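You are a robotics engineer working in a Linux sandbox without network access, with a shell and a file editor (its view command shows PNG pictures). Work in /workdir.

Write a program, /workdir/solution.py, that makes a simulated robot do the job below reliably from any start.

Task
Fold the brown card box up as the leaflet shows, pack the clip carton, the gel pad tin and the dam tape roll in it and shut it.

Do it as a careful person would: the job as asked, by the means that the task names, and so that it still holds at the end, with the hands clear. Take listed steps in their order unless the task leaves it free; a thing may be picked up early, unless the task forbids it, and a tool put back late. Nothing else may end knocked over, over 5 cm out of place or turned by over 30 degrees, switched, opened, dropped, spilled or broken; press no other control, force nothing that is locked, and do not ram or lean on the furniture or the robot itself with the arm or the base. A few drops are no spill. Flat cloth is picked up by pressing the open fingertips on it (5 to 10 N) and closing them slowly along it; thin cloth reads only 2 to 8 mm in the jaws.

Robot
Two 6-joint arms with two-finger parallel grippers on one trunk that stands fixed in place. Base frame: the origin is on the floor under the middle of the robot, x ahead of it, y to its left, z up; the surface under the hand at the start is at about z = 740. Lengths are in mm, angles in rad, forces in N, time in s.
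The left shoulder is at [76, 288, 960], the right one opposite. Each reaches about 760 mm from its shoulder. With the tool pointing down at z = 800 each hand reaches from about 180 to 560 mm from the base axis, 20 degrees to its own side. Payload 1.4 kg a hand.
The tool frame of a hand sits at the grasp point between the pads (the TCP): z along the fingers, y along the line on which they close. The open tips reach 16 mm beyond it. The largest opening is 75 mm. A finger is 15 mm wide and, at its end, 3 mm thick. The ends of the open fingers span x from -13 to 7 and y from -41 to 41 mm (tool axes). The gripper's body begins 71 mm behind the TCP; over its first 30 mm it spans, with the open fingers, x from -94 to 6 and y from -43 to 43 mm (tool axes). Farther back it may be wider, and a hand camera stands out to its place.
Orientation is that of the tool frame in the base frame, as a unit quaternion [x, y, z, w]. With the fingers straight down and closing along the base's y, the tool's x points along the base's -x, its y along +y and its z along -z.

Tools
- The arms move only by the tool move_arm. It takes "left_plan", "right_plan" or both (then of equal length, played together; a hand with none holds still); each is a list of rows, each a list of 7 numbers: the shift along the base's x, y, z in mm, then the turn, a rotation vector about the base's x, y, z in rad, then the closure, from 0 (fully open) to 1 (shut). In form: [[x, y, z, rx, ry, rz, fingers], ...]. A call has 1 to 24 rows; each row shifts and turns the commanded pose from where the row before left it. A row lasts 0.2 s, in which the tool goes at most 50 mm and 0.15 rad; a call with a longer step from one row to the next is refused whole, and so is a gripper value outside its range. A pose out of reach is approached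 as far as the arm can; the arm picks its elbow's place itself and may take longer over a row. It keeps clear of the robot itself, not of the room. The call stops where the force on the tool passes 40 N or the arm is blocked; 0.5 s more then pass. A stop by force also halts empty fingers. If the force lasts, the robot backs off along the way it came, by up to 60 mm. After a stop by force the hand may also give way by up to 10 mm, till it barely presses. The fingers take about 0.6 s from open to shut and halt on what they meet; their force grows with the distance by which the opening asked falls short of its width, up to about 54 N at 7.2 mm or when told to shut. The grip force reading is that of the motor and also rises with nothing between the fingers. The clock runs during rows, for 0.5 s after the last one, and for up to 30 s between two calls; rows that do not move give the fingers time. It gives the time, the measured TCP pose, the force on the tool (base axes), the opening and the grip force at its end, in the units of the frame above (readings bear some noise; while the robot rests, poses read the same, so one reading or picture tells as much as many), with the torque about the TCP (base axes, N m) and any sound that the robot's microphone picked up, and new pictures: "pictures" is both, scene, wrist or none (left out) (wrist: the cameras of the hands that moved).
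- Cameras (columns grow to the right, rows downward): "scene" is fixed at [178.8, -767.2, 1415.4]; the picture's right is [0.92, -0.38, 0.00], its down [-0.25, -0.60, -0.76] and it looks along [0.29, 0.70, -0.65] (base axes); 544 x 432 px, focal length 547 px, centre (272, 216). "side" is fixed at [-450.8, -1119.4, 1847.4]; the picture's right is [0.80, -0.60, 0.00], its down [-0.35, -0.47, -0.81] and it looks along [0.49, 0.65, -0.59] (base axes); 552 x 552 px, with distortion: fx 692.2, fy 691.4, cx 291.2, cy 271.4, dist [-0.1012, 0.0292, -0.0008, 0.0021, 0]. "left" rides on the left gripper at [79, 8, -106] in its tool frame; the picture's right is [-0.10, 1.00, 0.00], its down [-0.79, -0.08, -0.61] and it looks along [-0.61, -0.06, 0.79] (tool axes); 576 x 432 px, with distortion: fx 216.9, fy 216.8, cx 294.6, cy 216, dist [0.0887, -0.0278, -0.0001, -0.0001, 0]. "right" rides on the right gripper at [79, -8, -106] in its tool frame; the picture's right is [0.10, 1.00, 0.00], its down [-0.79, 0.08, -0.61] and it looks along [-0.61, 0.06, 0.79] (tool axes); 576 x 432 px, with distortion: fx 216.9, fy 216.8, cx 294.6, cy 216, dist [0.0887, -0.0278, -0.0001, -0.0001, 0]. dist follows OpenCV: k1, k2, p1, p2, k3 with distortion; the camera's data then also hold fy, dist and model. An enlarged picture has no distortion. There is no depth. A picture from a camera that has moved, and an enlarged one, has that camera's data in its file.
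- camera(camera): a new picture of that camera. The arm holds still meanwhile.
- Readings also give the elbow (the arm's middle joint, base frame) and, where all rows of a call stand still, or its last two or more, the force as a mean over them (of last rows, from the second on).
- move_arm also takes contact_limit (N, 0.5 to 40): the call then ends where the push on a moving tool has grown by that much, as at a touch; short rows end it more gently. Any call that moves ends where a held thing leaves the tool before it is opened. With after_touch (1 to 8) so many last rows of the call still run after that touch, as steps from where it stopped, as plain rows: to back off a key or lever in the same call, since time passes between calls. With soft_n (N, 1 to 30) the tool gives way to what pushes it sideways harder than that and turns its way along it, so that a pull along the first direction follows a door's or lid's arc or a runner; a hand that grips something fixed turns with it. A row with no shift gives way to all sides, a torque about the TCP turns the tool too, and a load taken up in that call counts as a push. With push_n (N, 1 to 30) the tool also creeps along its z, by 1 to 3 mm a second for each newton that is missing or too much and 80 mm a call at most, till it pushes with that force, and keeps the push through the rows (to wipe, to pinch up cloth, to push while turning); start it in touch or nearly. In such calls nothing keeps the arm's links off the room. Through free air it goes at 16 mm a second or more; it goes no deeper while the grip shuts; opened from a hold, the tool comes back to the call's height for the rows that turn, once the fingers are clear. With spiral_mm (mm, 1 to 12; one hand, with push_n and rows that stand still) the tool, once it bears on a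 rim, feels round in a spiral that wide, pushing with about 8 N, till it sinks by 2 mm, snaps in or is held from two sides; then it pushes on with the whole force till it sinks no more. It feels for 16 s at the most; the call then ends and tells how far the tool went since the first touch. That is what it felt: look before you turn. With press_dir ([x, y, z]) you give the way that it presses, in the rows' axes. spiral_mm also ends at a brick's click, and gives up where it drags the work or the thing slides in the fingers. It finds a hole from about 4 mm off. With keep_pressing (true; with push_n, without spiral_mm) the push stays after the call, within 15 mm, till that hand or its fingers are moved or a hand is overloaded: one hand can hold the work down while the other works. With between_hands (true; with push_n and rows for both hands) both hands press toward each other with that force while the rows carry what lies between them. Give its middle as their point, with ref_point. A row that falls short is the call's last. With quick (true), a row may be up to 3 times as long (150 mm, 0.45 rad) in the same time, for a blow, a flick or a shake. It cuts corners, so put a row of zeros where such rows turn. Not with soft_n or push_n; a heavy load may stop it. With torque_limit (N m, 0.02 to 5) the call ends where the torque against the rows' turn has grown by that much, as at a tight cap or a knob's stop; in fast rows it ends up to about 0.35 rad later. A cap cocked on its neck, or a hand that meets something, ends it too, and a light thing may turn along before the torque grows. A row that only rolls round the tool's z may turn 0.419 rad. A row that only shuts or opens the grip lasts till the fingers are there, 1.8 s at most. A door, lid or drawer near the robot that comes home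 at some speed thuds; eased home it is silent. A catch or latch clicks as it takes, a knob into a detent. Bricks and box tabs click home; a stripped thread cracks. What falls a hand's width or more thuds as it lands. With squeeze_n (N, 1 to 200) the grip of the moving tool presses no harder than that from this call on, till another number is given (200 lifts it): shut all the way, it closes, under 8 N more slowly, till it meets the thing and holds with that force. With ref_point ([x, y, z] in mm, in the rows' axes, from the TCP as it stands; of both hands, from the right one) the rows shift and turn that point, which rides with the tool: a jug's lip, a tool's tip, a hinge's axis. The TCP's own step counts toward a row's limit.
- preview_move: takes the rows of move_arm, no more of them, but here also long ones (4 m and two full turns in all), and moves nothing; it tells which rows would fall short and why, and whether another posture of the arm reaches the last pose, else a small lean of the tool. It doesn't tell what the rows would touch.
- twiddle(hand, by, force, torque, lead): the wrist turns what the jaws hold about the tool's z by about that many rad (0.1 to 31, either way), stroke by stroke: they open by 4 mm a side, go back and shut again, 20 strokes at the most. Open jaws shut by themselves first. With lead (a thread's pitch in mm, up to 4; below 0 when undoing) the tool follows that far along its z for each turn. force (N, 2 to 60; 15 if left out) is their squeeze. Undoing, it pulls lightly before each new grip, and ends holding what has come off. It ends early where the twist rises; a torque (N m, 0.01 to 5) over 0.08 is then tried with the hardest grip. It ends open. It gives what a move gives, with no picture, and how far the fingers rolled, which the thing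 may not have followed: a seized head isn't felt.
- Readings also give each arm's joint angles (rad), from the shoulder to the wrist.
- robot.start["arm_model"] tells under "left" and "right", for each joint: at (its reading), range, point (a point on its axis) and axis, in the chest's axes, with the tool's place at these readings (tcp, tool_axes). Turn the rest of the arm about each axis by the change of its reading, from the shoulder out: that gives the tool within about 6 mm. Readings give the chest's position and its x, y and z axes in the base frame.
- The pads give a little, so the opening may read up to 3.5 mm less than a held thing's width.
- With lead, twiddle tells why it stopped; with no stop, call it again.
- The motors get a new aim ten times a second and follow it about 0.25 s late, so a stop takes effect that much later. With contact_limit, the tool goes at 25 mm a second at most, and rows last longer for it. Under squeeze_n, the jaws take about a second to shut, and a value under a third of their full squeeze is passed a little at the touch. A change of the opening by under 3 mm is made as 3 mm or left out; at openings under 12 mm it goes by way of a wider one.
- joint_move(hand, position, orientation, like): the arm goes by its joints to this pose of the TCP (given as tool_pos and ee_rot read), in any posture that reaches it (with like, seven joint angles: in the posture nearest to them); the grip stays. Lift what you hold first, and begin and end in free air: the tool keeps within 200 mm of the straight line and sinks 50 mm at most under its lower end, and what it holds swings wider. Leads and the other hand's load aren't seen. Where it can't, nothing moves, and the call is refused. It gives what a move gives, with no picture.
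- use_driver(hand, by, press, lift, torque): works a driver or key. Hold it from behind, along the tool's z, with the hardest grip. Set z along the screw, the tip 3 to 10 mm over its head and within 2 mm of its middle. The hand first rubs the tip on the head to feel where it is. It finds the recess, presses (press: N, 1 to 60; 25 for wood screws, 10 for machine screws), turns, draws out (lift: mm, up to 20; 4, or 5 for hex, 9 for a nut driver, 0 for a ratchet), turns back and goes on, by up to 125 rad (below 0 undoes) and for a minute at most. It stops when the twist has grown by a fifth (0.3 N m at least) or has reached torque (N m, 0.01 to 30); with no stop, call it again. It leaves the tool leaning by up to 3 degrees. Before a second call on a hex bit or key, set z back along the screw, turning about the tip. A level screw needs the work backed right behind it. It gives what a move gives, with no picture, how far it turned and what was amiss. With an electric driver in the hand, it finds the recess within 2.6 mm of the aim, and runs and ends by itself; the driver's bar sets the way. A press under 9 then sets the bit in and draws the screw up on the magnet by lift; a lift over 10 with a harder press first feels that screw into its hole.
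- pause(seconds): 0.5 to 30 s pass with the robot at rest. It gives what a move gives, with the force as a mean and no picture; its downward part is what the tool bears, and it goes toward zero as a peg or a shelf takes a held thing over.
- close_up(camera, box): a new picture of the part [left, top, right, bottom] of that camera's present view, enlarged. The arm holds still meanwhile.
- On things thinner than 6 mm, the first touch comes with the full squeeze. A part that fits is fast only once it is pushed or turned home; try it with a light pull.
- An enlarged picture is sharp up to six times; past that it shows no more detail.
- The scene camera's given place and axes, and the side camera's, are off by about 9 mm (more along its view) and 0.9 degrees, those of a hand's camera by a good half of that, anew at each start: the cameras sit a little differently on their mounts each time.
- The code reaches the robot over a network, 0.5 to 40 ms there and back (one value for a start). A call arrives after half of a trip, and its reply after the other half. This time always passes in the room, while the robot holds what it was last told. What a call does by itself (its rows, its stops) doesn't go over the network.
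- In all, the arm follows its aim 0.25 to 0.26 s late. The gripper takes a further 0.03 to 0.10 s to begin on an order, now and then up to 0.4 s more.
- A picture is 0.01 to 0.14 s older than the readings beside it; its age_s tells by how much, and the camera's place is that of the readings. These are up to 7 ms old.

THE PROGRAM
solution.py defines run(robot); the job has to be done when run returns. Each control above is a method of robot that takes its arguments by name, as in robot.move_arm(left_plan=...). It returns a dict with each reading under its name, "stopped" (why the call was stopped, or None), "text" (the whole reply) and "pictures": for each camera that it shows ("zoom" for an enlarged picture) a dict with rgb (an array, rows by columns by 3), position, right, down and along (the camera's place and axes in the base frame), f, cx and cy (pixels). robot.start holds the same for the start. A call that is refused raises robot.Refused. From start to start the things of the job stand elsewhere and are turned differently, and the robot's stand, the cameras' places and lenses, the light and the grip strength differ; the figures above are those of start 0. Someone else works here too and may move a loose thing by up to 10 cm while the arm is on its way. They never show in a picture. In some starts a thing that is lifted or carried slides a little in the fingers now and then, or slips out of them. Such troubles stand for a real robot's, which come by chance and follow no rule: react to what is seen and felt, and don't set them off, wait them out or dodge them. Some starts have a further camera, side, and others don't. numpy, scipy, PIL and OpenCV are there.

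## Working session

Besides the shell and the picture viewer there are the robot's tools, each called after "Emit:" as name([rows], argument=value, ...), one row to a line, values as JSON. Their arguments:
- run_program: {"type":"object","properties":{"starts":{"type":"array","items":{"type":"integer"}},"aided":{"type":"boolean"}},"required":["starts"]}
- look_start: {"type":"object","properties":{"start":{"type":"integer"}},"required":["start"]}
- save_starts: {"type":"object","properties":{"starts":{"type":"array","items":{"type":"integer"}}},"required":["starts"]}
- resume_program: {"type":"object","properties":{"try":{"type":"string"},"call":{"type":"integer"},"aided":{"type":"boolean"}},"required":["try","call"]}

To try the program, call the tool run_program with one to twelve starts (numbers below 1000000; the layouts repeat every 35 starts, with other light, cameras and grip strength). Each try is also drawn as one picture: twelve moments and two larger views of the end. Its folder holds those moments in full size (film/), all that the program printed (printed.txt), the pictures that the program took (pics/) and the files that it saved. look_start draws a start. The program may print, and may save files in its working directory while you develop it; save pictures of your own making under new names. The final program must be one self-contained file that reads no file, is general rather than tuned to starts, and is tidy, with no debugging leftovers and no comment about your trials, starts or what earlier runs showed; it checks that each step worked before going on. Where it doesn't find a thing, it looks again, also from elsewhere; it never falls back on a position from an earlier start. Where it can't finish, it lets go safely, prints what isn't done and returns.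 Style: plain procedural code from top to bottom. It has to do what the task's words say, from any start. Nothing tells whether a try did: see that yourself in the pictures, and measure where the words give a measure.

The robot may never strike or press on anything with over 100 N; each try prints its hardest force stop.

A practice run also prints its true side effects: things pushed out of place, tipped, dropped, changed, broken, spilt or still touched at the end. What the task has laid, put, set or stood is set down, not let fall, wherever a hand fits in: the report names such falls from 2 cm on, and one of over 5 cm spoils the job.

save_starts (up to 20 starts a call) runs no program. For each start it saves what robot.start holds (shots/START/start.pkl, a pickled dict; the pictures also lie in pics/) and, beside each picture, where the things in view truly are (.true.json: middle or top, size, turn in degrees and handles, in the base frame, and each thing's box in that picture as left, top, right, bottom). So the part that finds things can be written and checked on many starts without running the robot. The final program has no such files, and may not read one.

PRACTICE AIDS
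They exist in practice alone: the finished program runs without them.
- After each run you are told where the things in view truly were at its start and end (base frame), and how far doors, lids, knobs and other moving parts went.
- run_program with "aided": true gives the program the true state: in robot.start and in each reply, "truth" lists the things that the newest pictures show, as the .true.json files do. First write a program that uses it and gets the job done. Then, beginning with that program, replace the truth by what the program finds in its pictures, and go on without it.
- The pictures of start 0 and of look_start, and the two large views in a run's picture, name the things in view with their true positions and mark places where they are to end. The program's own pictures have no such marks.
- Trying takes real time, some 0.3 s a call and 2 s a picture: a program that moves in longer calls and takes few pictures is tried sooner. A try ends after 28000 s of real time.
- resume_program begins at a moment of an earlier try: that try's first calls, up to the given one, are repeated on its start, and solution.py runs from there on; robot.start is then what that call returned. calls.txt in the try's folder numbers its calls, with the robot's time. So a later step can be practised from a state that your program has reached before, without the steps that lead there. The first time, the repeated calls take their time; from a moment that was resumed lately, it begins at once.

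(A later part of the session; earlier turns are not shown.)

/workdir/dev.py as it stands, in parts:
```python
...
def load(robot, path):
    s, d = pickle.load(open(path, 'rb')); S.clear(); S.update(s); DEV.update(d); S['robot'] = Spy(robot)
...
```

View /workdir/runs/021_start15/film.png

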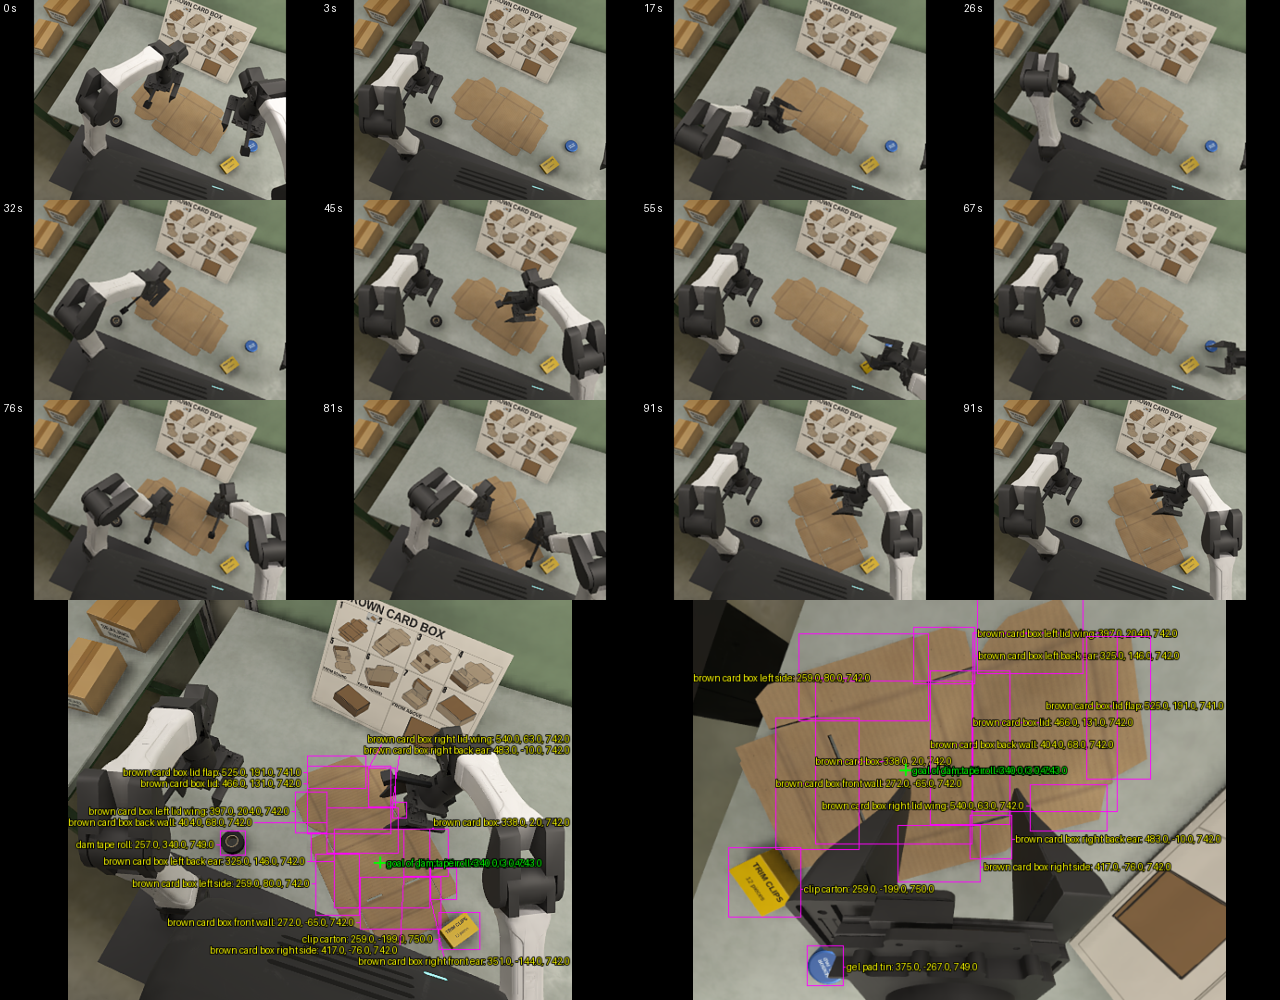

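```bash
cd /workdir; ls -la; cat p1.py
```

```text
total 224
drwxr-xr-x  7 agent agent  4096 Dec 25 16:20 .
drwxr-xr-x 22 root  root   4096 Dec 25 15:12 ..
-rw-r--r--  1 agent agent 41799 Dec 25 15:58 cal.pkl
-rw-r--r--  1 agent agent  3160 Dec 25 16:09 dev.py
-rw-r--r--  1 agent agent  1310 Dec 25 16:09 dry.py
-rw-r--r--  1 agent agent  1171 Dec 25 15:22 dv.py
-rw-r--r--  1 agent agent   966 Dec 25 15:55 e4.py
-rw-r--r--  1 agent agent  4823 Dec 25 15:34 lib0.py
-rw-r--r--  1 agent agent  3086 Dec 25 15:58 lib_box.py
-rw-r--r--  1 agent agent  1628 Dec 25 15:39 lib_ik.py
-rw-r--r--  1 agent agent  2518 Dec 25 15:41 lib_mv.py
-rwxr-xr-x  1 agent agent    44 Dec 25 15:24 mk.sh
drwxr-xr-x  2 agent agent  4096 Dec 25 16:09 old
-rw-r--r--  1 agent agent 11170 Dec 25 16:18 p1.py
-rw-r--r--  1 agent agent 17273 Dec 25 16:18 p2.py
drwxr-xr-x  2 agent agent  4096 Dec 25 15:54 pics
drwxr-xr-x 27 agent agent  4096 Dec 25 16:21 runs
-rw-r--r--  1 agent agent   904 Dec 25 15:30 sheet.py
drwxr-xr-x 25 agent agent  4096 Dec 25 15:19 shots
-rw-r--r--  1 agent agent 33155 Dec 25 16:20 solution.py
drwxr-xr-x  3 agent agent  4096 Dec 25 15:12 start0
-rw-r--r--  1 agent agent   470 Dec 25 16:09 t10.py
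-rw-r--r--  1 agent agent   882 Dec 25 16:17 t11.py
-rw-r--r--  1 agent agent  3880 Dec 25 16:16 t12.py
-rw-r--r--  1 agent agent   951 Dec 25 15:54 t5.py
-rw-r--r--  1 agent agent  3406 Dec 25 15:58 t6.py
-rw-r--r--  1 agent agent  1554 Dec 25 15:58 t7.py
-rw-r--r--  1 agent agent  2483 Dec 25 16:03 t8.py
-rw-r--r--  1 agent agent  1874 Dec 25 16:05 t9.py
-rw-r--r--  1 agent agent  1288 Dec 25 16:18 x1.py
-rw-r--r--  1 agent agent  1552 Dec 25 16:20 x2.py
import cv2
import numpy as np
from scipy.ndimage import map_coordinates
from scipy.optimize import least_squares
from scipy.spatial.transform import Rotation

HANDS = ('left', 'right')
SIDE = {'left': 1, 'right': -1}
OTHER = {'left': 'right', 'right': 'left'}
TABLE = 740.0
UP = np.array([0, 0, 1.0])
DOWN = np.diag([-1.0, 1, -1])
TIP = np.array([0, 0, 16.0])
S = {}  # what the program knows: readings, aims, calibration, the box and the things


class Trouble(Exception):
    """A step can't be done or didn't work."""


# ---------------------------------------------------------------- geometry

def vec(*v):
    return np.array(v, float)


def unit(v):
    return np.asarray(v, float) / np.linalg.norm(v)


def rot(v):
    return cv2.Rodrigues(np.asarray(v, float))[0]


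def about(axis, degrees):
    return rot(np.radians(degrees) * np.asarray(axis, float))


def rotvec(R):
    return Rotation.from_matrix(R).as_rotvec()


def wrap(degrees):
    return (degrees + 180) % 360 - 180


def heading(v):
    return np.degrees(np.arctan2(v[1], v[0]))


def frame(z, y):
    """Tool axes with the fingers along z, closing along y as nearly as can be."""
    z = unit(z)
    x = unit(np.cross(y, z))
    return np.column_stack([x, np.cross(z, x), z])


# ---------------------------------------------------------------- the arms' kinematics

FLANGE = np.array([[0, 0, 1.0], [0, 1, 0], [-1, 0, 0]])
LOW = vec(-2.6, -1.536, 0.035, -1.536, -1.536, -2.059)
HIGH = vec(2.6, 2.059, 3.054, 1.536, 1.536, 2.059)
WEIGHTS = vec(0, 14.4, 9.6, 4.5, 3.5, 7.4)  # N, of the link after each joint
FLEX = vec(0.6, 0.6, 1.1, 8, 14, 8) / 1000  # rad per N m that a joint gives way unseen by its reading


def forward(hand, q):
    """The TCP's place and axes for joint angles q, with a point and the axis of each joint."""
    R = rot([0, 0, q[0]])
    p = vec(60, 300 * SIDE[hand], 960)
    points, axes = [p], [UP]
    p = p + 20 * R[:, 0]
    for angle, link in ((q[1], [0, 0, 264]), (q[2] - np.pi / 2, [245, 0, 60]), (q[3], [74, 0, 0])):
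        points.append(p)
        axes.append(R[:, 1])
        R = R @ rot([0, angle, 0])
        p = p + R @ link
    R = R @ rot([0, 0, q[4]])
    points += [p, p]
    axes += [R[:, 2], R[:, 0]]
    R = R @ rot([q[5], 0, 0]) @ FLANGE
    return p + 166.3 * R[:, 2] + 44 * R[:, 0], R, np.array(points), np.array(axes)


def inverse(hand, p, R):
    """Joint angles for a pose of the TCP, or None beyond the arm's length."""
    wrist = p - 166.3 * R[:, 2] - 44 * R[:, 0] - [60, 300 * SIDE[hand], 960]
    swing = np.arctan2(wrist[1], wrist[0])
    M = rot([0, 0, -swing]) @ R @ FLANGE.T
    pitch = np.arctan2(-M[2, 0], M[0, 0])
    out = np.hypot(wrist[0], wrist[1]) - 20 - 74 * np.cos(pitch)
    up = wrist[2] + 74 * np.sin(pitch)
    span, upper, fore = np.hypot(out, up), 264, 252.24
    if not 30 < span < upper + fore - 0.5:
        return None
    a = np.arctan2(up, out) + np.arccos((upper ** 2 + span ** 2 - fore ** 2) / (2 * upper * span))
    b = np.arctan2(up - upper * np.sin(a), out - upper * np.cos(a)) - np.arctan2(60, 245)
    return vec(swing, np.pi / 2 - a, a - b, pitch + b, np.arcsin(np.clip(M[1, 0], -1, 1)), np.arctan2(-M[1, 2], M[1, 1]))


def torques(hand, q, force, at):
    """The joints' torques (N m) from the arm's weight, and those that press with a force at the tool's point `at`."""
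    p, R, points, axes = forward(hand, q)
    middles = np.vstack([points[0], (points[1:4] + points[2:5]) / 2, points[4] + 20 * R[:, 2], p + R @ [-30, 0, -100]])
    moments = np.cumsum((WEIGHTS[:, None] * middles)[::-1], 0)[::-1] - np.cumsum(WEIGHTS[::-1])[::-1, None] * points
    return (axes[:, 1] * moments[:, 0] - axes[:, 0] * moments[:, 1]) / 1000, np.cross(axes, p + R @ at - points) @ force / 1000


def mount(hand, cal):
    """The turn and the shift by which the arm's foot is off its given place."""
    foot, tilt = vec(60, 300 * SIDE[hand], 960), rot([cal[9], cal[10] - 0.013, 0])
    return tilt, foot + cal[6:9] - tilt @ foot


def joints_for(hand, p, R):
    """The joint readings at which the TCP truly has this pose."""
    tilt, shift = mount(hand, S['cal'][hand])
    q = inverse(hand, tilt.T @ (p - shift), tilt.T @ R)
    return None if q is None else q - S['cal'][hand][:6] - FLEX * torques(hand, q, np.zeros(3), TIP)[0]


def margin(hand, p, R):
    """How far (rad) a pose of the TCP keeps from the joints' ends and from the stretched arm."""
    q = joints_for(hand, p, R)
    return -1.0 if q is None else min((q - LOW).min(), (HIGH - q).min(), q[2] - 0.5)


def read_pose(hand, reply=None):
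    reply = reply or S['reply']
    return np.array(reply[hand + '_tool_pos'], float), Rotation.from_quat(reply[hand + '_ee_rot']).as_matrix()


def read_joints(hand, reply=None):
    a, s = (reply or S['reply'])[hand + '_joint angles'], SIDE[hand]
    q = inverse(hand, *read_pose(hand, reply))
    return vec(-s * a[0], a[1], a[3], a[4], s * (a[5] - np.pi / 2), -s * a[6]) if q is None else q


def true_pose(hand, q=None, cal=None, force=np.zeros(3), at=TIP):
    """Where the TCP truly is at the joint readings q."""
    cal = S['cal'][hand] if cal is None else cal
    q = (read_joints(hand) if q is None else q) + cal[:6]
    weight, press = torques(hand, q, force, at)
    (p, R), (tilt, shift) = forward(hand, q + FLEX * (weight - press / 2))[:2], mount(hand, cal)
    return tilt @ p + shift, tilt @ R


def place_of(hand, at=TIP):
    p, R = true_pose(hand, force=S['arm'][hand]['force'], at=S['arm'][hand]['at'])
    return p + R @ at


# ---------------------------------------------------------------- motion

STIFF = vec(80, 80, 80, 10, 10, 10)  # N m per rad
LAG = np.array([[-5, -17, -19, -15, -13, -10], [6, 19, 13, 13, 14, 12]]) / 1000  # rad by which each joint trails, either way


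def way(p=None, R=None, grip=None, force=None, at=None, seconds=0):
    """A way point: the tool's point `at` goes to p and presses with `force`; what is left out stays."""
    return dict(p=p, R=R, grip=grip, force=force, at=at, seconds=seconds)


def adopt(hand):
    """Take the arm's present pose as its aim."""
    arm = S['arm'][hand]
    arm['sent'] = read_pose(hand)
    arm['p'], arm['R'] = true_pose(hand)
    arm['force'], arm['sense'] = np.zeros(3), np.zeros(6)


def sample(ways, speed, turn):
    """Cut way points into states 0.2 s apart, as many for each hand."""
    now = {h: {k: S['arm'][h][k] for k in ('p', 'R', 'grip', 'force', 'at')} for h in ways}
    path = {h: [] for h in ways}
    for i in range(max(map(len, ways.values()))):
        legs, seconds = {}, 0.2
        for h in ways:
            w = ways[h][i] if i < len(ways[h]) else way()
            a = now[h]
            b = {k: a[k] if w[k] is None else np.asarray(w[k], float) for k in ('R', 'grip', 'force', 'at')}
            first = a['p'] + a['R'] @ b['at']
            last = first if w['p'] is None else np.asarray(w['p'], float)
            b['p'] = last - b['R'] @ b['at']
            twist = rotvec(b['R'] @ a['R'].T)
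            seconds = max(seconds, w['seconds'], np.linalg.norm(last - first) / speed, np.linalg.norm(b['p'] - a['p']) / 200,
                          np.linalg.norm(twist) / turn, np.linalg.norm(b['force'] - a['force']) / 30)
            legs[h], now[h] = (a, b, first, last, twist), b
        count = int(np.ceil(seconds * 5 - 1e-6))
        for h, (a, b, first, last, twist) in legs.items():
            for u in np.arange(1, count + 1) / count:
                R = rot(twist * u) @ a['R']
                path[h].append(dict(p=first + (last - first) * u - R @ b['at'], R=R, at=b['at'],
                                    grip=float(a['grip'] + (b['grip'] - a['grip']) * u),
                                    force=a['force'] + (b['force'] - a['force']) * u))
    return path


def aims(hand, path):
    """Poses to command so that the soft arm follows the path: friction and the wanted force are fed forward."""
    arm = S['arm'][hand]
    before, sense, lag, out = joints_for(hand, arm['p'], arm['R']), arm['sense'], arm['lag'], []
    for state in path:
        q = joints_for(hand, state['p'], state['R'])
        if q is None or (q < LOW).any() or (q > HIGH).any():
            raise Trouble(f'the {hand} hand does not reach {np.round(state["p"])}')
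        step, before = q - (q if before is None else before), q
        sense, lag = np.clip(sense + step / 0.002, -1, 1), LAG + (lag - LAG) * np.exp(-np.abs(step) / 0.25)
        press = torques(hand, q, state['force'], state['at'])[1]
        aim = np.clip(q + lag[0] + (lag[1] - lag[0]) * (sense + 1) / 2 + press * (FLEX / 2 + 1 / STIFF), LOW, HIGH)
        out.append(dict(state, sense=sense, lag=lag, sent=forward(hand, aim)[:2]))
    return out


def move(ways, speed=200, turn=0.65, hold=2, **options):
    """Run way points, given by hand. Tells whether all of it was run."""
    ways = {h: w if isinstance(w, list) else [w] for h, w in ways.items()}
    plan = {h: aims(h, path) for h, path in sample(ways, speed, turn).items()}
    sent = {h: S['arm'][h]['sent'] for h in plan}
    rows = []
    for i in range(len(next(iter(plan.values())))):
        step = {h: np.r_[plan[h][i]['sent'][0] - sent[h][0], rotvec(plan[h][i]['sent'][1] @ sent[h][1].T)] for h in plan}
        parts = int(max(max(np.linalg.norm(d[:3]) / 49, np.linalg.norm(d[3:]) / 0.148) for d in step.values())) + 1
        rows += [{h: [*map(float, step[h] / parts), plan[h][i]['grip']] for h in plan}] * parts
        sent = {h: plan[h][i]['sent'] for h in plan}
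    rows += [{h: [0.0] * 6 + [plan[h][-1]['grip']] for h in plan}] * hold
    pictures = options.pop('pictures', None)
    for i in range(0, len(rows), 24):
        if pictures and i + 24 >= len(rows):
            options['pictures'] = pictures
        reply = S['reply'] = S['robot'].move_arm(**{h + '_plan': [r[h] for r in rows[i:i + 24]] for h in plan}, **options)
        if reply['stopped'] or 'short by' in reply['text']:
            for h in plan:
                adopt(h)
                S['arm'][h]['grip'] = rows[i][h][6]
            return False
    for h in plan:
        S['arm'][h].update(plan[h][-1])
    return True


def settle(*hands, within=1.0):
    """Bring hands that touch nothing nearer to their aims, learning how far each joint trails here."""
    for _ in range(4):
        off = [h for h in hands if np.linalg.norm(place_of(h) - S['arm'][h]['p'] - S['arm'][h]['R'] @ TIP) > within]
        for h in hands:
            arm, q = S['arm'][h], read_joints(h)
            trail, miss = inverse(h, *arm['sent']) - q, joints_for(h, arm['p'], arm['R']) - q
            arm['lag'] = np.where([arm['sense'] < -0.9, arm['sense'] > 0.9], np.clip(trail, LAG - 0.015, LAG + 0.015), arm['lag'])
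            if h in off:
                arm['sense'] = np.where(np.abs(miss) > vec(1, 1, 1, 2, 2, 8) / 1000, np.sign(miss), arm['sense'])
        if not off:
            break
        move({h: way() for h in off})


def begin(robot):
    S.clear()
    S.update(robot=robot, reply=robot.start, cal={h: np.zeros(17) for h in HANDS}, views=[], spots=[], tips={h: [] for h in HANDS})
    S['arm'] = {h: dict(grip=0.0, at=TIP, lag=LAG) for h in HANDS}
    for h in HANDS:
        adopt(h)
```

```bash
cd /workdir; cat p2.py
```

```text
# ---------------------------------------------------------------- the blank

def mirrored(outline):
    return [(-x, y) for x, y in outline[::-1]]


def whole(half):
    return half + mirrored(half)


def blank_panels():
    """Each panel's parent, a point and the axis of its crease, and its outline when flat (x to the right, y to the lid)."""
    panels = {
        'base': (None, None, None, whole([(86.5, -69), (86.5, 69)])),
        'front wall': ('base', (0, -69), (-1, 0), whole([(88, -118), (88, -69)])),
        'wall top': ('front wall', (0, -118), (-1, 0), whole([(84.3, -125), (84.3, -118)])),
        'inner wall': ('wall top', (0, -125), (-1, 0),
                       whole([(31, -172.2), (31, -175.2), (65, -175.2), (65, -172.2), (81, -172.2), (81, -125)])),
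        'back wall': ('base', (0, 69), (1, 0), whole([(86.7, 69), (86.7, 118.3)])),
        'lid': ('back wall', (0, 118.3), (1, 0), whole([(82, 118.3), (82, 246.2)])),
        'lid flap': ('lid', (0, 246.2), (1, 0), whole([(77, 246.2), (65.5, 288)]))}
    for s, name, turn in ((1, 'right', list), (-1, 'left', mirrored)):
        panels[name + ' side'] = ('base', (86.5 * s, 0), (0, -s), turn([(86.5, -66.8), (136, -66.8), (136, 66.8), (86.5, 66.8)]))
        panels[name + ' front ear'] = (name + ' side', (0, -65.6), (-1, 0),
                                       turn([(90, -65.6), (90, -125.5), (124.5, -125.5), (134, -105.5), (134, -65.6)]))
        panels[name + ' back ear'] = (name + ' side', (0, 65.7), (1, 0),
                                      turn([(90, 65.7), (134, 65.7), (134, 102.5), (124.5, 123), (90, 123)]))
        panels[name + ' lid wing'] = ('lid', (82 * s, 0), (0, -s),
                                      turn([(82, 125.5), (89, 127), (99, 133), (108, 144), (117, 159), (123.5, 170.5), (123.5, 225), (82, 240.9)]))
    return panels


def within(outline, x, y):
    outline = np.asarray(outline, float)
    inside = np.zeros(np.shape(x), bool)
    for (x0, y0), (x1, y1) in zip(outline, np.roll(outline, -1, 0)):
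        if y0 != y1:
            inside ^= ((y0 > y) != (y1 > y)) & (x < x0 + (y - y0) * (x1 - x0) / (y1 - y0))
    return inside


def edge_points():
    """Points along the panels' edges: panel, place, outward direction, and whether the edge is a crease."""
    slot = [(29.3, -65.2), (29.3, -60.3), (66, -60.3), (66, -65.2)]
    rows = []
    for i, outline in [*enumerate(p[3] for p in PANELS.values()), (0, slot), (0, mirrored(slot))]:
        outline = np.array(outline, float)
        for a, b in zip(outline, np.roll(outline, -1, 0)):
            count, along = int(np.linalg.norm(b - a) / 4), unit(b - a)
            rows += [[i, *(a + (b - a) * (k + 0.5) / count), along[1], -along[0]] for k in range(count)]
    rows = np.array(rows)
    beyond = (rows[:, 1:3] + 0.4 * rows[:, 3:5]).T
    crease = np.any([within(p[3], *beyond) & (rows[:, 0] != i) for i, p in enumerate(PANELS.values())], 0)
    return rows[:, 0].astype(int), rows[:, 1:3], rows[:, 3:5], crease


PANELS = blank_panels()
INDEX = {name: i for i, name in enumerate(PANELS)}
EDGE_PANEL, EDGE_PLACE, EDGE_OUT, EDGE_CREASE = edge_points()


def flat_box(x, y, yaw):
    return dict(p=vec(x, y, TABLE + 1.5), R=about(UP, yaw), angles=np.zeros(len(PANELS)))


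def panel_frames(box):
    """For each panel the turn and the shift that take its flat coordinates to the base frame."""
    turns, shifts = [box['R']], [box['p']]
    for angle, (parent, point, axis, _) in list(zip(box['angles'], PANELS.values()))[1:]:
        R, t = turns[INDEX[parent]], shifts[INDEX[parent]]
        fold, point = about([*axis, 0], angle), vec(*point, 0)
        turns.append(R @ fold)
        shifts.append(t + R @ (point - fold @ point))
    return np.array(turns), np.array(shifts)


# ---------------------------------------------------------------- cameras

def project(cam, points):
    d = (np.asarray(points, float) - cam['position']) @ cam['axes']
    depth = np.maximum(d[..., 2], 1e-3)
    x, y = np.clip(d[..., 0] / depth, -1.9, 1.9), np.clip(d[..., 1] / depth, -1.9, 1.9)
    k1, k2, p1, p2, k3 = cam['dist']
    r2 = np.minimum(x * x + y * y, cam['r2'])
    scale = 1 + k1 * r2 + k2 * r2 ** 2 + k3 * r2 ** 3
    x, y = x * scale + 2 * p1 * x * y + p2 * (r2 + 2 * x * x), y * scale + p1 * (r2 + 2 * y * y) + 2 * p2 * x * y
    return np.stack([x, y], -1) * cam['focal'] + cam['centre']


def camera_of(picture):
    axes = Rotation.from_matrix(np.column_stack([picture['right'], picture['down'], picture['along']])).as_matrix()
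    height, width = picture['rgb'].shape[:2]
    return dict(rgb=picture['rgb'], position=np.array(picture['position'], float), axes=axes, size=vec(width, height),
                focal=vec(picture['f'], picture.get('fy') or picture['f']), centre=vec(picture['cx'], picture['cy']),
                dist=np.zeros(5) if picture.get('dist') is None else picture['dist'],
                r2=1.1 * (width ** 2 + height ** 2) / (2 * picture['f']) ** 2)


def nudged(cam, change):
    return dict(cam, position=cam['position'] + change[:3], axes=rot(change[3:6]) @ cam['axes'])


def hand_view(hand, picture):
    """A hand camera's picture with the camera in the tool's axes, and the joints' readings."""
    cam, (p, R) = camera_of(picture), read_pose(hand)
    return dict(cam, position=R.T @ (cam['position'] - p), axes=R.T @ cam['axes'], hand=hand, joints=read_joints(hand))


def in_base(view, cal=None):
    """The camera of a hand's view, placed in the base frame by the calibration."""
    cal = S['cal'][view['hand']] if cal is None else cal
    cam, (p, R) = nudged(view, cal[11:]), true_pose(view['hand'], view['joints'], cal)
    return dict(cam, position=p + R @ cam['position'], axes=R @ cam['axes'])


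def pick(image, pixels, order=1):
    return map_coordinates(image, [pixels[..., 1] - 0.5, pixels[..., 0] - 0.5], order=order, mode='nearest')


def in_picture(cam, pixels, border=4):
    return ((pixels > border) & (pixels < cam['size'] - border)).all(-1)


def brownness(rgb):
    """Red over blue: high on card, low on the table and the robot, whatever the shade."""
    rgb = cv2.GaussianBlur(rgb.astype(np.float32), (0, 0), 0.8) + 12
    return np.log(rgb[..., 0] / rgb[..., 2])


def card_mask(rgb):
    """+1 on card, -1 on bright things of other colours, 0 on dark ones."""
    brown, bright = brownness(rgb), cv2.blur(rgb.max(2), (3, 3)) > 70
    level = cv2.threshold(np.uint8(np.clip(brown[bright], -0.2, 0.8) * 200 + 40), 0, 255, cv2.THRESH_OTSU)[0] / 200 - 0.2
    return np.where(brown > level, 1, -1).astype(np.float32) * bright


def top_view(cam, image, z, step):
    """An image of the camera laid onto the plane at height z, rows along x and columns along y."""
    x, y = np.meshgrid(np.arange(0, 950, step), np.arange(-700, 700, step), indexing='ij')
    pixels = project(cam, np.stack([x, y, np.full(x.shape, z)], -1))
    uv = np.float32(pixels - 0.5)
    return cv2.remap(image, uv[..., 0], uv[..., 1], cv2.INTER_LINEAR), in_picture(cam, pixels, 1)


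def find_blank(cam):
    """The flat blank's place and turn, by its outline anywhere on the table, and how well that matches (up to 1)."""
    step, half = 4, 80
    image, seen = top_view(cam, card_mask(cam['rgb']), TABLE + 3, step)
    image = np.pad(image * seen, half)
    best = (-1,)
    for yaw in range(-180, 180, 3):
        shape = np.zeros((2 * half + 1,) * 2, np.uint8)
        for panel in PANELS.values():
            corners = np.array(panel[3]) @ about(UP, yaw)[:2, :2].T / step + half
            cv2.fillPoly(shape, [np.int32(corners[:, ::-1] * 16)], 1, shift=4)
        template = np.float32(2.0 * shape - cv2.dilate(shape, np.ones((11, 11))))
        score = cv2.matchTemplate(image, template, cv2.TM_CCORR) / np.abs(template).sum()
        i, j = np.unravel_index(score.argmax(), score.shape)
        best = max(best, (score[i, j], i * step, j * step - 700, yaw))
    return flat_box(*best[1:]), best[0]


def flat_edges(box):
    """The cut edges on the upper face of the flat blank: points and outward directions."""
    cut = ~EDGE_CREASE
    return (np.c_[EDGE_PLACE[cut], np.full(cut.sum(), 1.5)] @ box['R'].T + box['p'],
            np.c_[EDGE_OUT[cut], np.zeros(cut.sum())] @ box['R'].T)


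def align_roughly(cam, box, reach):
    """Turn the camera, by up to `reach` degrees, so that the flat blank's outline has card inside and none outside."""
    points, out = flat_edges(box)
    mask = cv2.GaussianBlur(card_mask(cam['rgb']), (0, 0), 1.5)
    pairs = np.stack([points - 6 * out, points + 6 * out])[:, ::3]
    best, turn = -1e9, np.zeros(3)
    for span in (reach, reach / 3):
        centre = turn
        for step in np.stack(np.meshgrid(*[np.linspace(-span, span, n) for n in (11, 11, 5)]), -1).reshape(-1, 3):
            pixels = project(nudged(cam, np.r_[0, 0, 0, cam['axes'] @ np.radians(centre + step)]), pairs)
            values = pick(mask, pixels, 0) * in_picture(cam, pixels).all(0)
            if (values[0] - values[1]).sum() > best:
                best, turn = (values[0] - values[1]).sum(), centre + step
    return nudged(cam, np.r_[0, 0, 0, cam['axes'] @ np.radians(turn)])


def align(cam, box, reaches=(14, 8, 5, 3, 3)):
    """Move the camera so that the flat blank's outline lies on the picture's edges. Gives it and the count of points that fit."""
    points, out = flat_edges(box)
    rgb = cam['rgb'].astype(np.float32)
    card = cv2.GaussianBlur(rgb[..., 0] - rgb[..., 2], (0, 0), 0.7)
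    robot = cv2.dilate(cv2.morphologyEx(np.uint8(rgb.max(2) < 70), cv2.MORPH_OPEN, np.ones((5, 5))), np.ones((7, 7)))
    change, fitting = np.zeros(6), 0
    for reach in reaches:
        now = nudged(cam, change)
        pixels = project(now, points)
        along = project(now, points + np.cross(UP, out)) - pixels
        normal = along[:, ::-1] * [-1, 1] / (np.linalg.norm(along, axis=1)[:, None] + 1e-9)
        offsets = np.arange(-reach - 1, reach + 1.1, 0.5)
        line = pixels[:, None] + normal[:, None] * offsets[:, None]
        profile = pick(card, line)
        drop, offsets = (profile[:, :-4] - profile[:, 4:]) * (1 - pick(robot, line[:, 2:-2], 0)), offsets[2:-2]
        k = np.clip((drop * np.exp(-0.5 * (offsets / reach) ** 2)).argmax(1), 1, len(offsets) - 2)
        a, b, c = (drop[np.arange(len(k)), k + i] for i in (-1, 0, 1))
        found = pixels + normal * (offsets[k] + np.clip(0.25 * (a - c) / np.minimum(a - 2 * b + c, -1e-6), -0.5, 0.5))[:, None]
        ok = in_picture(cam, pixels) & (b > 12) & (a > 0) & (c > 0)
        if ok.sum() < 30:
            return cam, 0
        fit = least_squares(lambda v: np.r_[((project(nudged(cam, v), points[ok]) - found[ok]) * normal[ok]).sum(1), v / ([30] * 3 + [0.1] * 3)],
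                            change, loss='cauchy', f_scale=reach / 6, x_scale=[1] * 3 + [0.005] * 3, max_nfev=15)
        change, fitting = fit.x, int((np.abs(fit.fun[:-6]) < 0.7).sum())
    return nudged(cam, change), fitting


# ---------------------------------------------------------------- calibration

TIP_MARKS = np.array([[5.5, -38.65, 14.5], [5.5, 38.65, 14.5]])  # the open fingers' corners that stand out in their camera
CAL_SPREAD = np.r_[[0.008] * 3, [0.04] * 3, [4] * 3, [0.006] * 2, [6] * 3, [0.006] * 3]  # joints' zeros, arm's foot, camera's mount


def find_tips(view):
    """The pixels of the two open fingers' ends, or None against a dark ground."""
    grey, found = view['rgb'].astype(np.float32).mean(2), []
    for mark in TIP_MARKS:
        pixel = project(view, mark)
        along, corner = unit(pixel - project(view, mark * [0, 1.04, 0] - [0, 0, 10])), np.int32(pixel) - 32
        patch = cv2.resize(grey[corner[1]:corner[1] + 84, corner[0]:corner[0] + 64], None, fx=4, fy=4, interpolation=cv2.INTER_CUBIC)
        dark = np.percentile(patch, 4)
        labels = cv2.connectedComponents(np.uint8(patch < dark + 30))[1]
        if not labels[-1].any():
            return None
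        points = np.argwhere(labels == np.bincount(labels[-1][labels[-1] > 0]).argmax())[:, ::-1]
        x, y = points[(points @ along).argmax()]
        if y < 24 or not 20 <= x < patch.shape[1] - 20:
            return None
        light = np.percentile(patch[y - 24:y + 12, x - 20:x + 20], 65)
        labels = cv2.connectedComponents(np.uint8(patch < (dark + light) / 2 + 3))[1]
        if light < dark + 55 or not labels[y, x]:
            return None
        points = np.argwhere(labels == labels[y, x])[:, ::-1]
        far = points @ along
        end = points[far > far.max() - 12].mean(0)
        found.append((end + along * (far.max() - end @ along) + 0.5) / 4 + corner)
    return np.array(found)


def calibration_errors(values):
    """Misfits of both arms' calibration and the blank's spots to all that the hand cameras have seen."""
    cal, spots = dict(zip(HANDS, values[:34].reshape(2, 17))), values[34:].reshape(-1, 3)
    errors = [cal[h] / CAL_SPREAD for h in HANDS] + [(spots - S['spots']).ravel() / 1000]
    for view, spot, position, axes in S['views']:
        cam, box = in_base(view, cal[view['hand']]), flat_box(*spots[spot])
        errors.append((cam['position'] + 150 * cam['axes'][:, 2] - box['p'] - box['R'] @ (position + 150 * axes[:, 2])) / 0.7)
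        errors.append(cv2.Rodrigues(cam['axes'] @ (box['R'] @ axes).T)[0].ravel() / 0.0025)
    for h in HANDS:
        if S['tips'][h]:
            seen = np.median([tips for _, tips in S['tips'][h]], 0)
            errors.append((project(nudged(S['tips'][h][0][0], cal[h][11:]), TIP_MARKS) - seen).ravel() / 0.3)
    return np.concatenate(errors)


def learn_from(hand, picture, rough):
    """Fit the flat blank in a hand's picture, and improve the calibration and the blank's place by it."""
    view, box = hand_view(hand, picture), S['box']
    tips = find_tips(view) if S['arm'][hand]['grip'] == 0 else None
    if tips is not None:
        S['tips'][hand].append((dict(view, rgb=None), tips))
    cam, fitting = align(align_roughly(in_base(view), box, rough), box)
    if fitting < 110:
        return False
    S['views'].append((dict(view, rgb=None), len(S['spots']) - 1, box['R'].T @ (cam['position'] - box['p']), box['R'].T @ cam['axes']))
    recalibrate()
    return True


def recalibrate():
    values = np.r_[S['cal']['left'], S['cal']['right'], np.ravel(S['spots'])]
    steps = np.r_[CAL_SPREAD, CAL_SPREAD, np.ones(len(values) - 34)] / 100
    slopes = None
    for _ in range(4):
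        errors = calibration_errors(values)
        if slopes is None:
            slopes = np.column_stack([calibration_errors(values + step) - errors for step in np.diag(steps)])
            weights = np.ones(len(errors))
        else:
            weights = (1 + (errors / 3) ** 2) ** -0.5
        values = values - steps * np.linalg.lstsq(slopes * weights[:, None], errors * weights, rcond=None)[0]
    for h, cal in zip(HANDS, values[:34].reshape(2, 17)):
        arm = S['arm'][h]
        q, S['cal'][h] = joints_for(h, arm['p'], arm['R']), cal
        arm['p'], arm['R'] = true_pose(h, q)
    S['spots'] = list(values[34:].reshape(-1, 3))
    S['box'] = flat_box(*S['spots'][-1])


def viewing_poses(hand, count):
    """Poses of the fingertips from which the hand's camera sees much of the blank, with the joints as unlike as can be."""
    s, points = SIDE[hand], flat_edges(S['box'])[0][::4]
    lens, poses = S['lens'][hand], []
    for x, y, z, lean, pitch, roll in np.stack(np.meshgrid([310, 390, 470], [-60, 40, 140, 240], [815, 870], [-10, 20, 45], [-25, 5], [-65, -20, 25, 70]), -1).reshape(-1, 6):
        R = about([-s, 0, 0], lean) @ about([0, 1, 0], pitch) @ about(UP, roll * s) @ DOWN
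        p = vec(x, y * s, z) - R @ TIP
        if margin(hand, p, R) > 0.2 and min((p + R @ [100, 0, -120])[0], (p + R @ [-44, 0, -200])[0]) > 220:
            pixels = project(dict(lens, position=p + R @ lens['position'], axes=R @ lens['axes']), points)
            clear = in_picture(lens, pixels, 10) & (pixels[:, 1] < 190 + 0.6 * np.abs(pixels[:, 0] - 290))
            poses.append((clear.mean(), p + R @ TIP, R, joints_for(hand, p, R)))
    poses = sorted(poses, key=lambda pose: -pose[0])[:max(40, len(poses) // 3)]
    chosen = poses[:1]
    while len(chosen) < count:
        chosen.append(max(poses, key=lambda pose: min(np.linalg.norm(pose[3] - c[3]) for c in chosen)))
    return [pose[1:3] for pose in chosen]


def parked(hand):
    return way([280, 380 * SIDE[hand], 900], DOWN, 0, np.zeros(3), TIP)


def calibrate():
    """Find the blank from afar, then learn from it where the fingers and all cameras truly are."""
    S['lens'] = {h: dict(hand_view(h, S['robot'].start['pictures'][h]), rgb=None) for h in HANDS}
    move({h: parked(h) for h in HANDS}, pictures='scene')
    scene = camera_of(S['reply']['pictures']['scene'])
    S['box'], match = find_blank(scene)
    S['spots'].append(vec(*S['box']['p'][:2], heading(S['box']['R'][:, 0])))
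    for h in HANDS:
        good = 0
        for p, R in viewing_poses(h, 10):
            move({h: way(p, R, at=TIP)}, hold=3, pictures='wrist')
            good += learn_from(h, S['reply']['pictures'][h], 10 if good < 2 else 4)
            if good == 6:
                break
        move({h: parked(h)})
    S['scene'] = dict(align(align_roughly(scene, S['box'], 2.5), S['box'], (6, 4, 3, 2, 2))[0], rgb=None)
```

```bash
cd /workdir; cat dev.py; echo ------; cat x1.py; echo ------; cat x2.py; cat mk.sh; cat sheet.py
```

```text
# ================= development aids
import pickle, os, time, inspect
np.set_printoptions(precision=1, suppress=True, linewidth=200)
DEV = dict(calls=0, truth={}, log=[])
class Spy:
    def __init__(s, robot): s.r = robot; s.start = robot.start; s.Refused = robot.Refused; note(robot.start)
    def __getattr__(s, name):
        def call(**kw):
            r = getattr(s.r, name)(**kw); DEV['calls'] += 1; note(r)
            if r.get('stopped') or 'short by' in r['text']: print('   STOP', DEV['calls'], r['stopped'], [l[:200] for l in r['text'].split('\n') if 'short by' in l])
            for l in r['text'].split('\n'):
                if 'sound' in l or 'click' in l: print('   SOUND', DEV['calls'], l[:200])
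            return r
        return call
def note(r):
    for t in r.get('truth', []) or []: DEV['truth'][t['name'].replace('brown card box', '').strip() or 'base'] = dict(t, call=DEV['calls'])
def save(name):
    pickle.dump(({k: v for k, v in S.items() if k != 'robot'}, DEV), open(f'ck_{name}.pkl', 'wb')); print('CHECKPOINT', name, 'call', DEV['calls'], 't', S['reply']['clock'])
def load(robot, path):
    s, d = pickle.load(open(path, 'rb')); S.clear(); S.update(s); DEV.update(d); S['robot'] = Spy(robot)
def truth(tag='', cam='scene'):
    if cam: S['robot'].camera(camera=cam)
    T = DEV['truth']; b = T['base']; short = lambda n: ''.join(w[0] for w in n.split()) if n != 'lid' else n
    print('  T', tag, b['centre'], b['yaw'], b['tilt'], ' '.join(f"{short(k)}={t['now']}{'' if t['call']==DEV['calls'] else '?'}" for k, t in sorted(T.items()) if 'now' in t and abs(t['now']) > .9))
def true_box():
    T = DEV['truth']; P = [(0, 0)]; Q = [T['base']['centre'][:2]]
    for n in ('left side', 'right side', 'front wall', 'back wall'):
        if n in T and T[n]['call'] == T['base']['call']: P.append(PANELS[n][1]); Q.append(T[n]['pivot'][:2])
    P = np.array(P, float); Q = np.array(Q, float)
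    x = least_squares(lambda v: np.r_[((P @ about(UP, v[2])[:2, :2].T) + v[:2] - Q).ravel(), v[2] - T['base']['yaw']], [*Q[0], T['base']['yaw']]).x
    b = flat_box(*x)
    for n, i in INDEX.items():
        if n in T and 'now' in T[n]: b['angles'][i] = T[n]['now']
    return b
def zoom(P, rad, name='scene'):
    c = S['scene'] if name == 'scene' else camera_of(DEV['side'])
    u, v = project(c, P); k = rad * c['focal'][0] / ((np.asarray(P) - c['position']) @ c['axes'][:, 2]); W, H = c['size']
    k = min(k, H / 2 - 1); a = k * W / H; u = np.clip(u, a, W - a); v = np.clip(v, k, H - k)
    return S['robot'].close_up(camera=name, box=[int(max(0, u - a)), int(max(0, v - k)), int(min(W, u + a)), int(min(H, v + k))])['pictures']['zoom']
_move = move
def move(ways, **kw):
    ok = _move(ways, **kw)
    DEV['log'].append({h: (dict(S['arm'][h]), read_joints(h), S['cal'][h].copy(), kw.get('hold', 2)) for h in ways})
    return ok
def show(tag, *hs):
    b = S['box']; r = S['reply']
    for h in hs:
        a = S['arm'][h]; p = place_of(h, a['at'])
        print('  ', tag, h[0], 'at', b['R'].T @ (p - b['p'] + [0, 0, 1.5]), 'err', b['R'].T @ (p - a['p'] - a['R'] @ a['at']), 'F', b['R'].T @ r[h + '_ft_force'], 'w', r[h + '_width'])
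------
def W(*v): b=S['box']; return b['p']+b['R']@(vec(*v)-[0,0,1.5])
def V(*v): return S['box']['R']@vec(*v)
def drag(x,y,yaw,N=12):
    b=S['box']; y0=heading(b['R'][:,0]); d=wrap(yaw-y0)
    arm=about(UP,-d/2)@vec(0,95,0)
    Rs={h:about([-SIDE[h],0,0],20)@about([0,1,0],-20)@DOWN for h in HANDS}
    pt=lambda h,u:b['p']+u*vec(x-b['p'][0],y-b['p'][1],0)+SIDE[h]*about(UP,d*u)@arm+[0,0,3]
    move({h:[way(pt(h,0)+[0,0,60],Rs[h],1,at=TIP),way(pt(h,0)+[0,0,10])] for h in HANDS})
    move({h:[way(pt(h,0)),way(force=[0,0,-N])] for h in HANDS},speed=40); show('press',*HANDS)
    n=int(abs(d)/10)+1
    move({h:[way(pt(h,(i+1)/n)) for i in range(n)] for h in HANDS},speed=70); show('dragged',*HANDS)
    move({h:[way(force=[0,0,0]),way(pt(h,1)+[0,0,70])] for h in HANDS})
def relook(h):
    S['spots'].append(vec(*S['box']['p'][:2],heading(S['box']['R'][:,0])))
    move({OTHER[h]:parked(OTHER[h])})
    for p,R in viewing_poses(h,2):
        move({h:way(p,R,0,at=TIP)},hold=3,pictures='wrist'); print(learn_from(h,S['reply']['pictures'][h],10),S['spots'][-1])
def run(robot):
    begin(Spy(robot)); DEV['side']=robot.start['pictures'].get('side')
    calibrate(); save('cal')
    drag(330,20,-90); truth('dragged')
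    S['box']=true_box(); S['box']['p'][0]+=8; relook('right'); save('pose1')
------
def run(robot):
    begin(robot); rng=np.random.default_rng(0); out=[]
    move({h:parked(h) for h in HANDS})
    def test(h,p,R):
        p0,R0=S['arm'][h]['sent']; mid=vec(400,-300,900)
        rows=[[*map(float,mid-p0),*map(float,rotvec(R@R0.T)),1.],[*map(float,p-mid),0,0,0,1.]]
        r=robot.preview_move(right_plan=rows); return r
    n=0
    while n<260:
        R=rot([rng.uniform(-.4,1.2),0,0])@rot([0,rng.uniform(-1.1,.3),0])@about(UP,rng.uniform(-110,130))@DOWN
        p=vec(rng.uniform(200,380),rng.uniform(-350,100),rng.uniform(760,900))
        if margin('right',p,R)<.1 or margin('right',vec(400,-300,900),R)<.05: continue
        m=min((p+R@[100,0,-120])[0],(p+R@[-44,0,-220])[0],(p+R@[-100,0,-90])[0])
        if not 90<m<230: continue
        r=test('right',p,R); out.append(('body',p,R,r['text'])); n+=1
    print(r.keys()); print(out[0][3]); print(out[1][3]);print(out[2][3])
    L=(vec(380,30,790),about([-1,0,0],15)@about([0,1,0],-10)@DOWN)
    move({'left':way(*L,1,at=np.zeros(3))}); L=read_pose('left'); n=0
    while n<260:
        R=rot([rng.uniform(-.3,.7),0,0])@rot([0,rng.uniform(-.5,.2),0])@about(UP,rng.uniform(-110,130))@DOWN
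        p=vec(rng.uniform(300,470),rng.uniform(-130,10),rng.uniform(760,830))
        if margin('right',p,R)<.1 or margin('right',vec(400,-300,900),R)<.05: continue
        m=min((p+R@[100,0,-120])[0],(p+R@[-44,0,-220])[0],(p+R@[-100,0,-90])[0])
        if m<220: continue
        r=test('right',p,R); out.append(('hand',p,R,r['text'])); n+=1
    pickle.dump((L,out),open('prev.pkl','wb'))
#!/bin/bash
cat "$@" > /workdir/solution.py
import sys,glob,cv2,numpy as np,os
def last():
    return sorted(glob.glob('/workdir/runs/*'),key=os.path.getmtime)[-1]
a=sys.argv[1:]
d=last() if not a or a[0]=='-' else glob.glob(f'/workdir/runs/{a[0]}_*')[0]
fs=[f for f in sorted(glob.glob(d+'/pics/*.png')) if not os.path.basename(f).startswith('000')]
sel=a[1] if len(a)>1 else ':'
fs=eval('fs['+sel+']') if ':' in sel else [fs[int(i)] for i in sel.split(',')]
cols=int(a[2]) if len(a)>2 else 3; sc=float(a[3]) if len(a)>3 else 1
ims=[]
for f in fs:
    im=cv2.imread(f); im=cv2.resize(im,(int(544*sc),int(432*sc)),interpolation=cv2.INTER_AREA); im=(255*(im/255.)**0.8).astype(np.uint8)
    cv2.putText(im,os.path.basename(f)[:-4],(3,14),0,.5,(0,0,255),1); ims.append(im)
while len(ims)%cols: ims.append(np.zeros_like(ims[0]))
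cv2.imwrite('/workdir/pics/s.png',np.vstack([np.hstack(ims[i:i+cols]) for i in range(0,len(ims),cols)]))
print(d,len(fs))
```

```bash
cd /workdir; ls runs; python -c "
import pickle,numpy as np,collections
L,out=pickle.load(open('runs/022_start15/prev.pkl','rb'))
print(L)
print(collections.Counter((o[0],o[3][:160] if 'every' in o[3] else __import__('re').sub(r'[-\d.]+','#',o[3])[:300]) for o in out).most_common(12))
"; ls start0/pics; cat start0/pics/000_scene.json | head -50
```

```text
002_start0
004_start7
005_start0
006_start7
007_start7
008_start7
009_start7
010_start7
011_start7
012_start7
013_start4
013_start7
014_start7
015_start7
016_start7
017_start4
018_start4
019_start15
019_start21
019_start7
020_start15
020_start21
020_start7
021_start15
022_start15
(array([381.9,  25.8, 790.6]), array([[-0.98466297,  0.00374976,  0.17442701],
       [-0.04322728,  0.96335231, -0.26473332],
       [-0.16902735, -0.2682131 , -0.94841525]]))
[(('body', 'every row is in reach'), 208), (('hand', 'every row is in reach'), 181), (('hand', 'right hand would fall short: row # (row #: the arm would meet the other arm; short by # mm and # rad; no clear posture reaches the last pose from here; it does with the tool turned by [#, #, #] rad about the base axes)'), 72), (('body', "right hand would fall short: row # (row #: the arm would meet the robot's body; short by # mm and # rad; no clear posture reaches the last pose from here; it does with the tool turned by [#, #, #] rad about the base axes)"), 43), (('body', "right hand would fall short: row # (row #: the arm would meet the robot's body; short by # mm and # rad; no clear posture reaches the last pose from here)"), 8), (('hand', 'right hand would fall short: row # (row #: the arm would meet the other arm; short by # mm and # rad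; no clear posture reaches the last pose from here)'), 7), (('body', 'right hand would fall short: row # (row #: joint # at its end (# is at the shoulder); short by # mm and # rad; another posture of the arm reaches the last pose)'), 1)]
000_left.json
000_left.png
000_right.json
000_right.png
000_scene.json
000_scene.png
000_side.json
000_side.png
{"position": [178.8, -767.2, 1415.4], "right": [0.9238, -0.3828, 0.0], "down": [-0.2481, -0.5987, -0.7615], "along": [0.2915, 0.7035, -0.6481], "f": 546.7, "cx": 272.0, "cy": 216.0, "age_s": 0.132}
```

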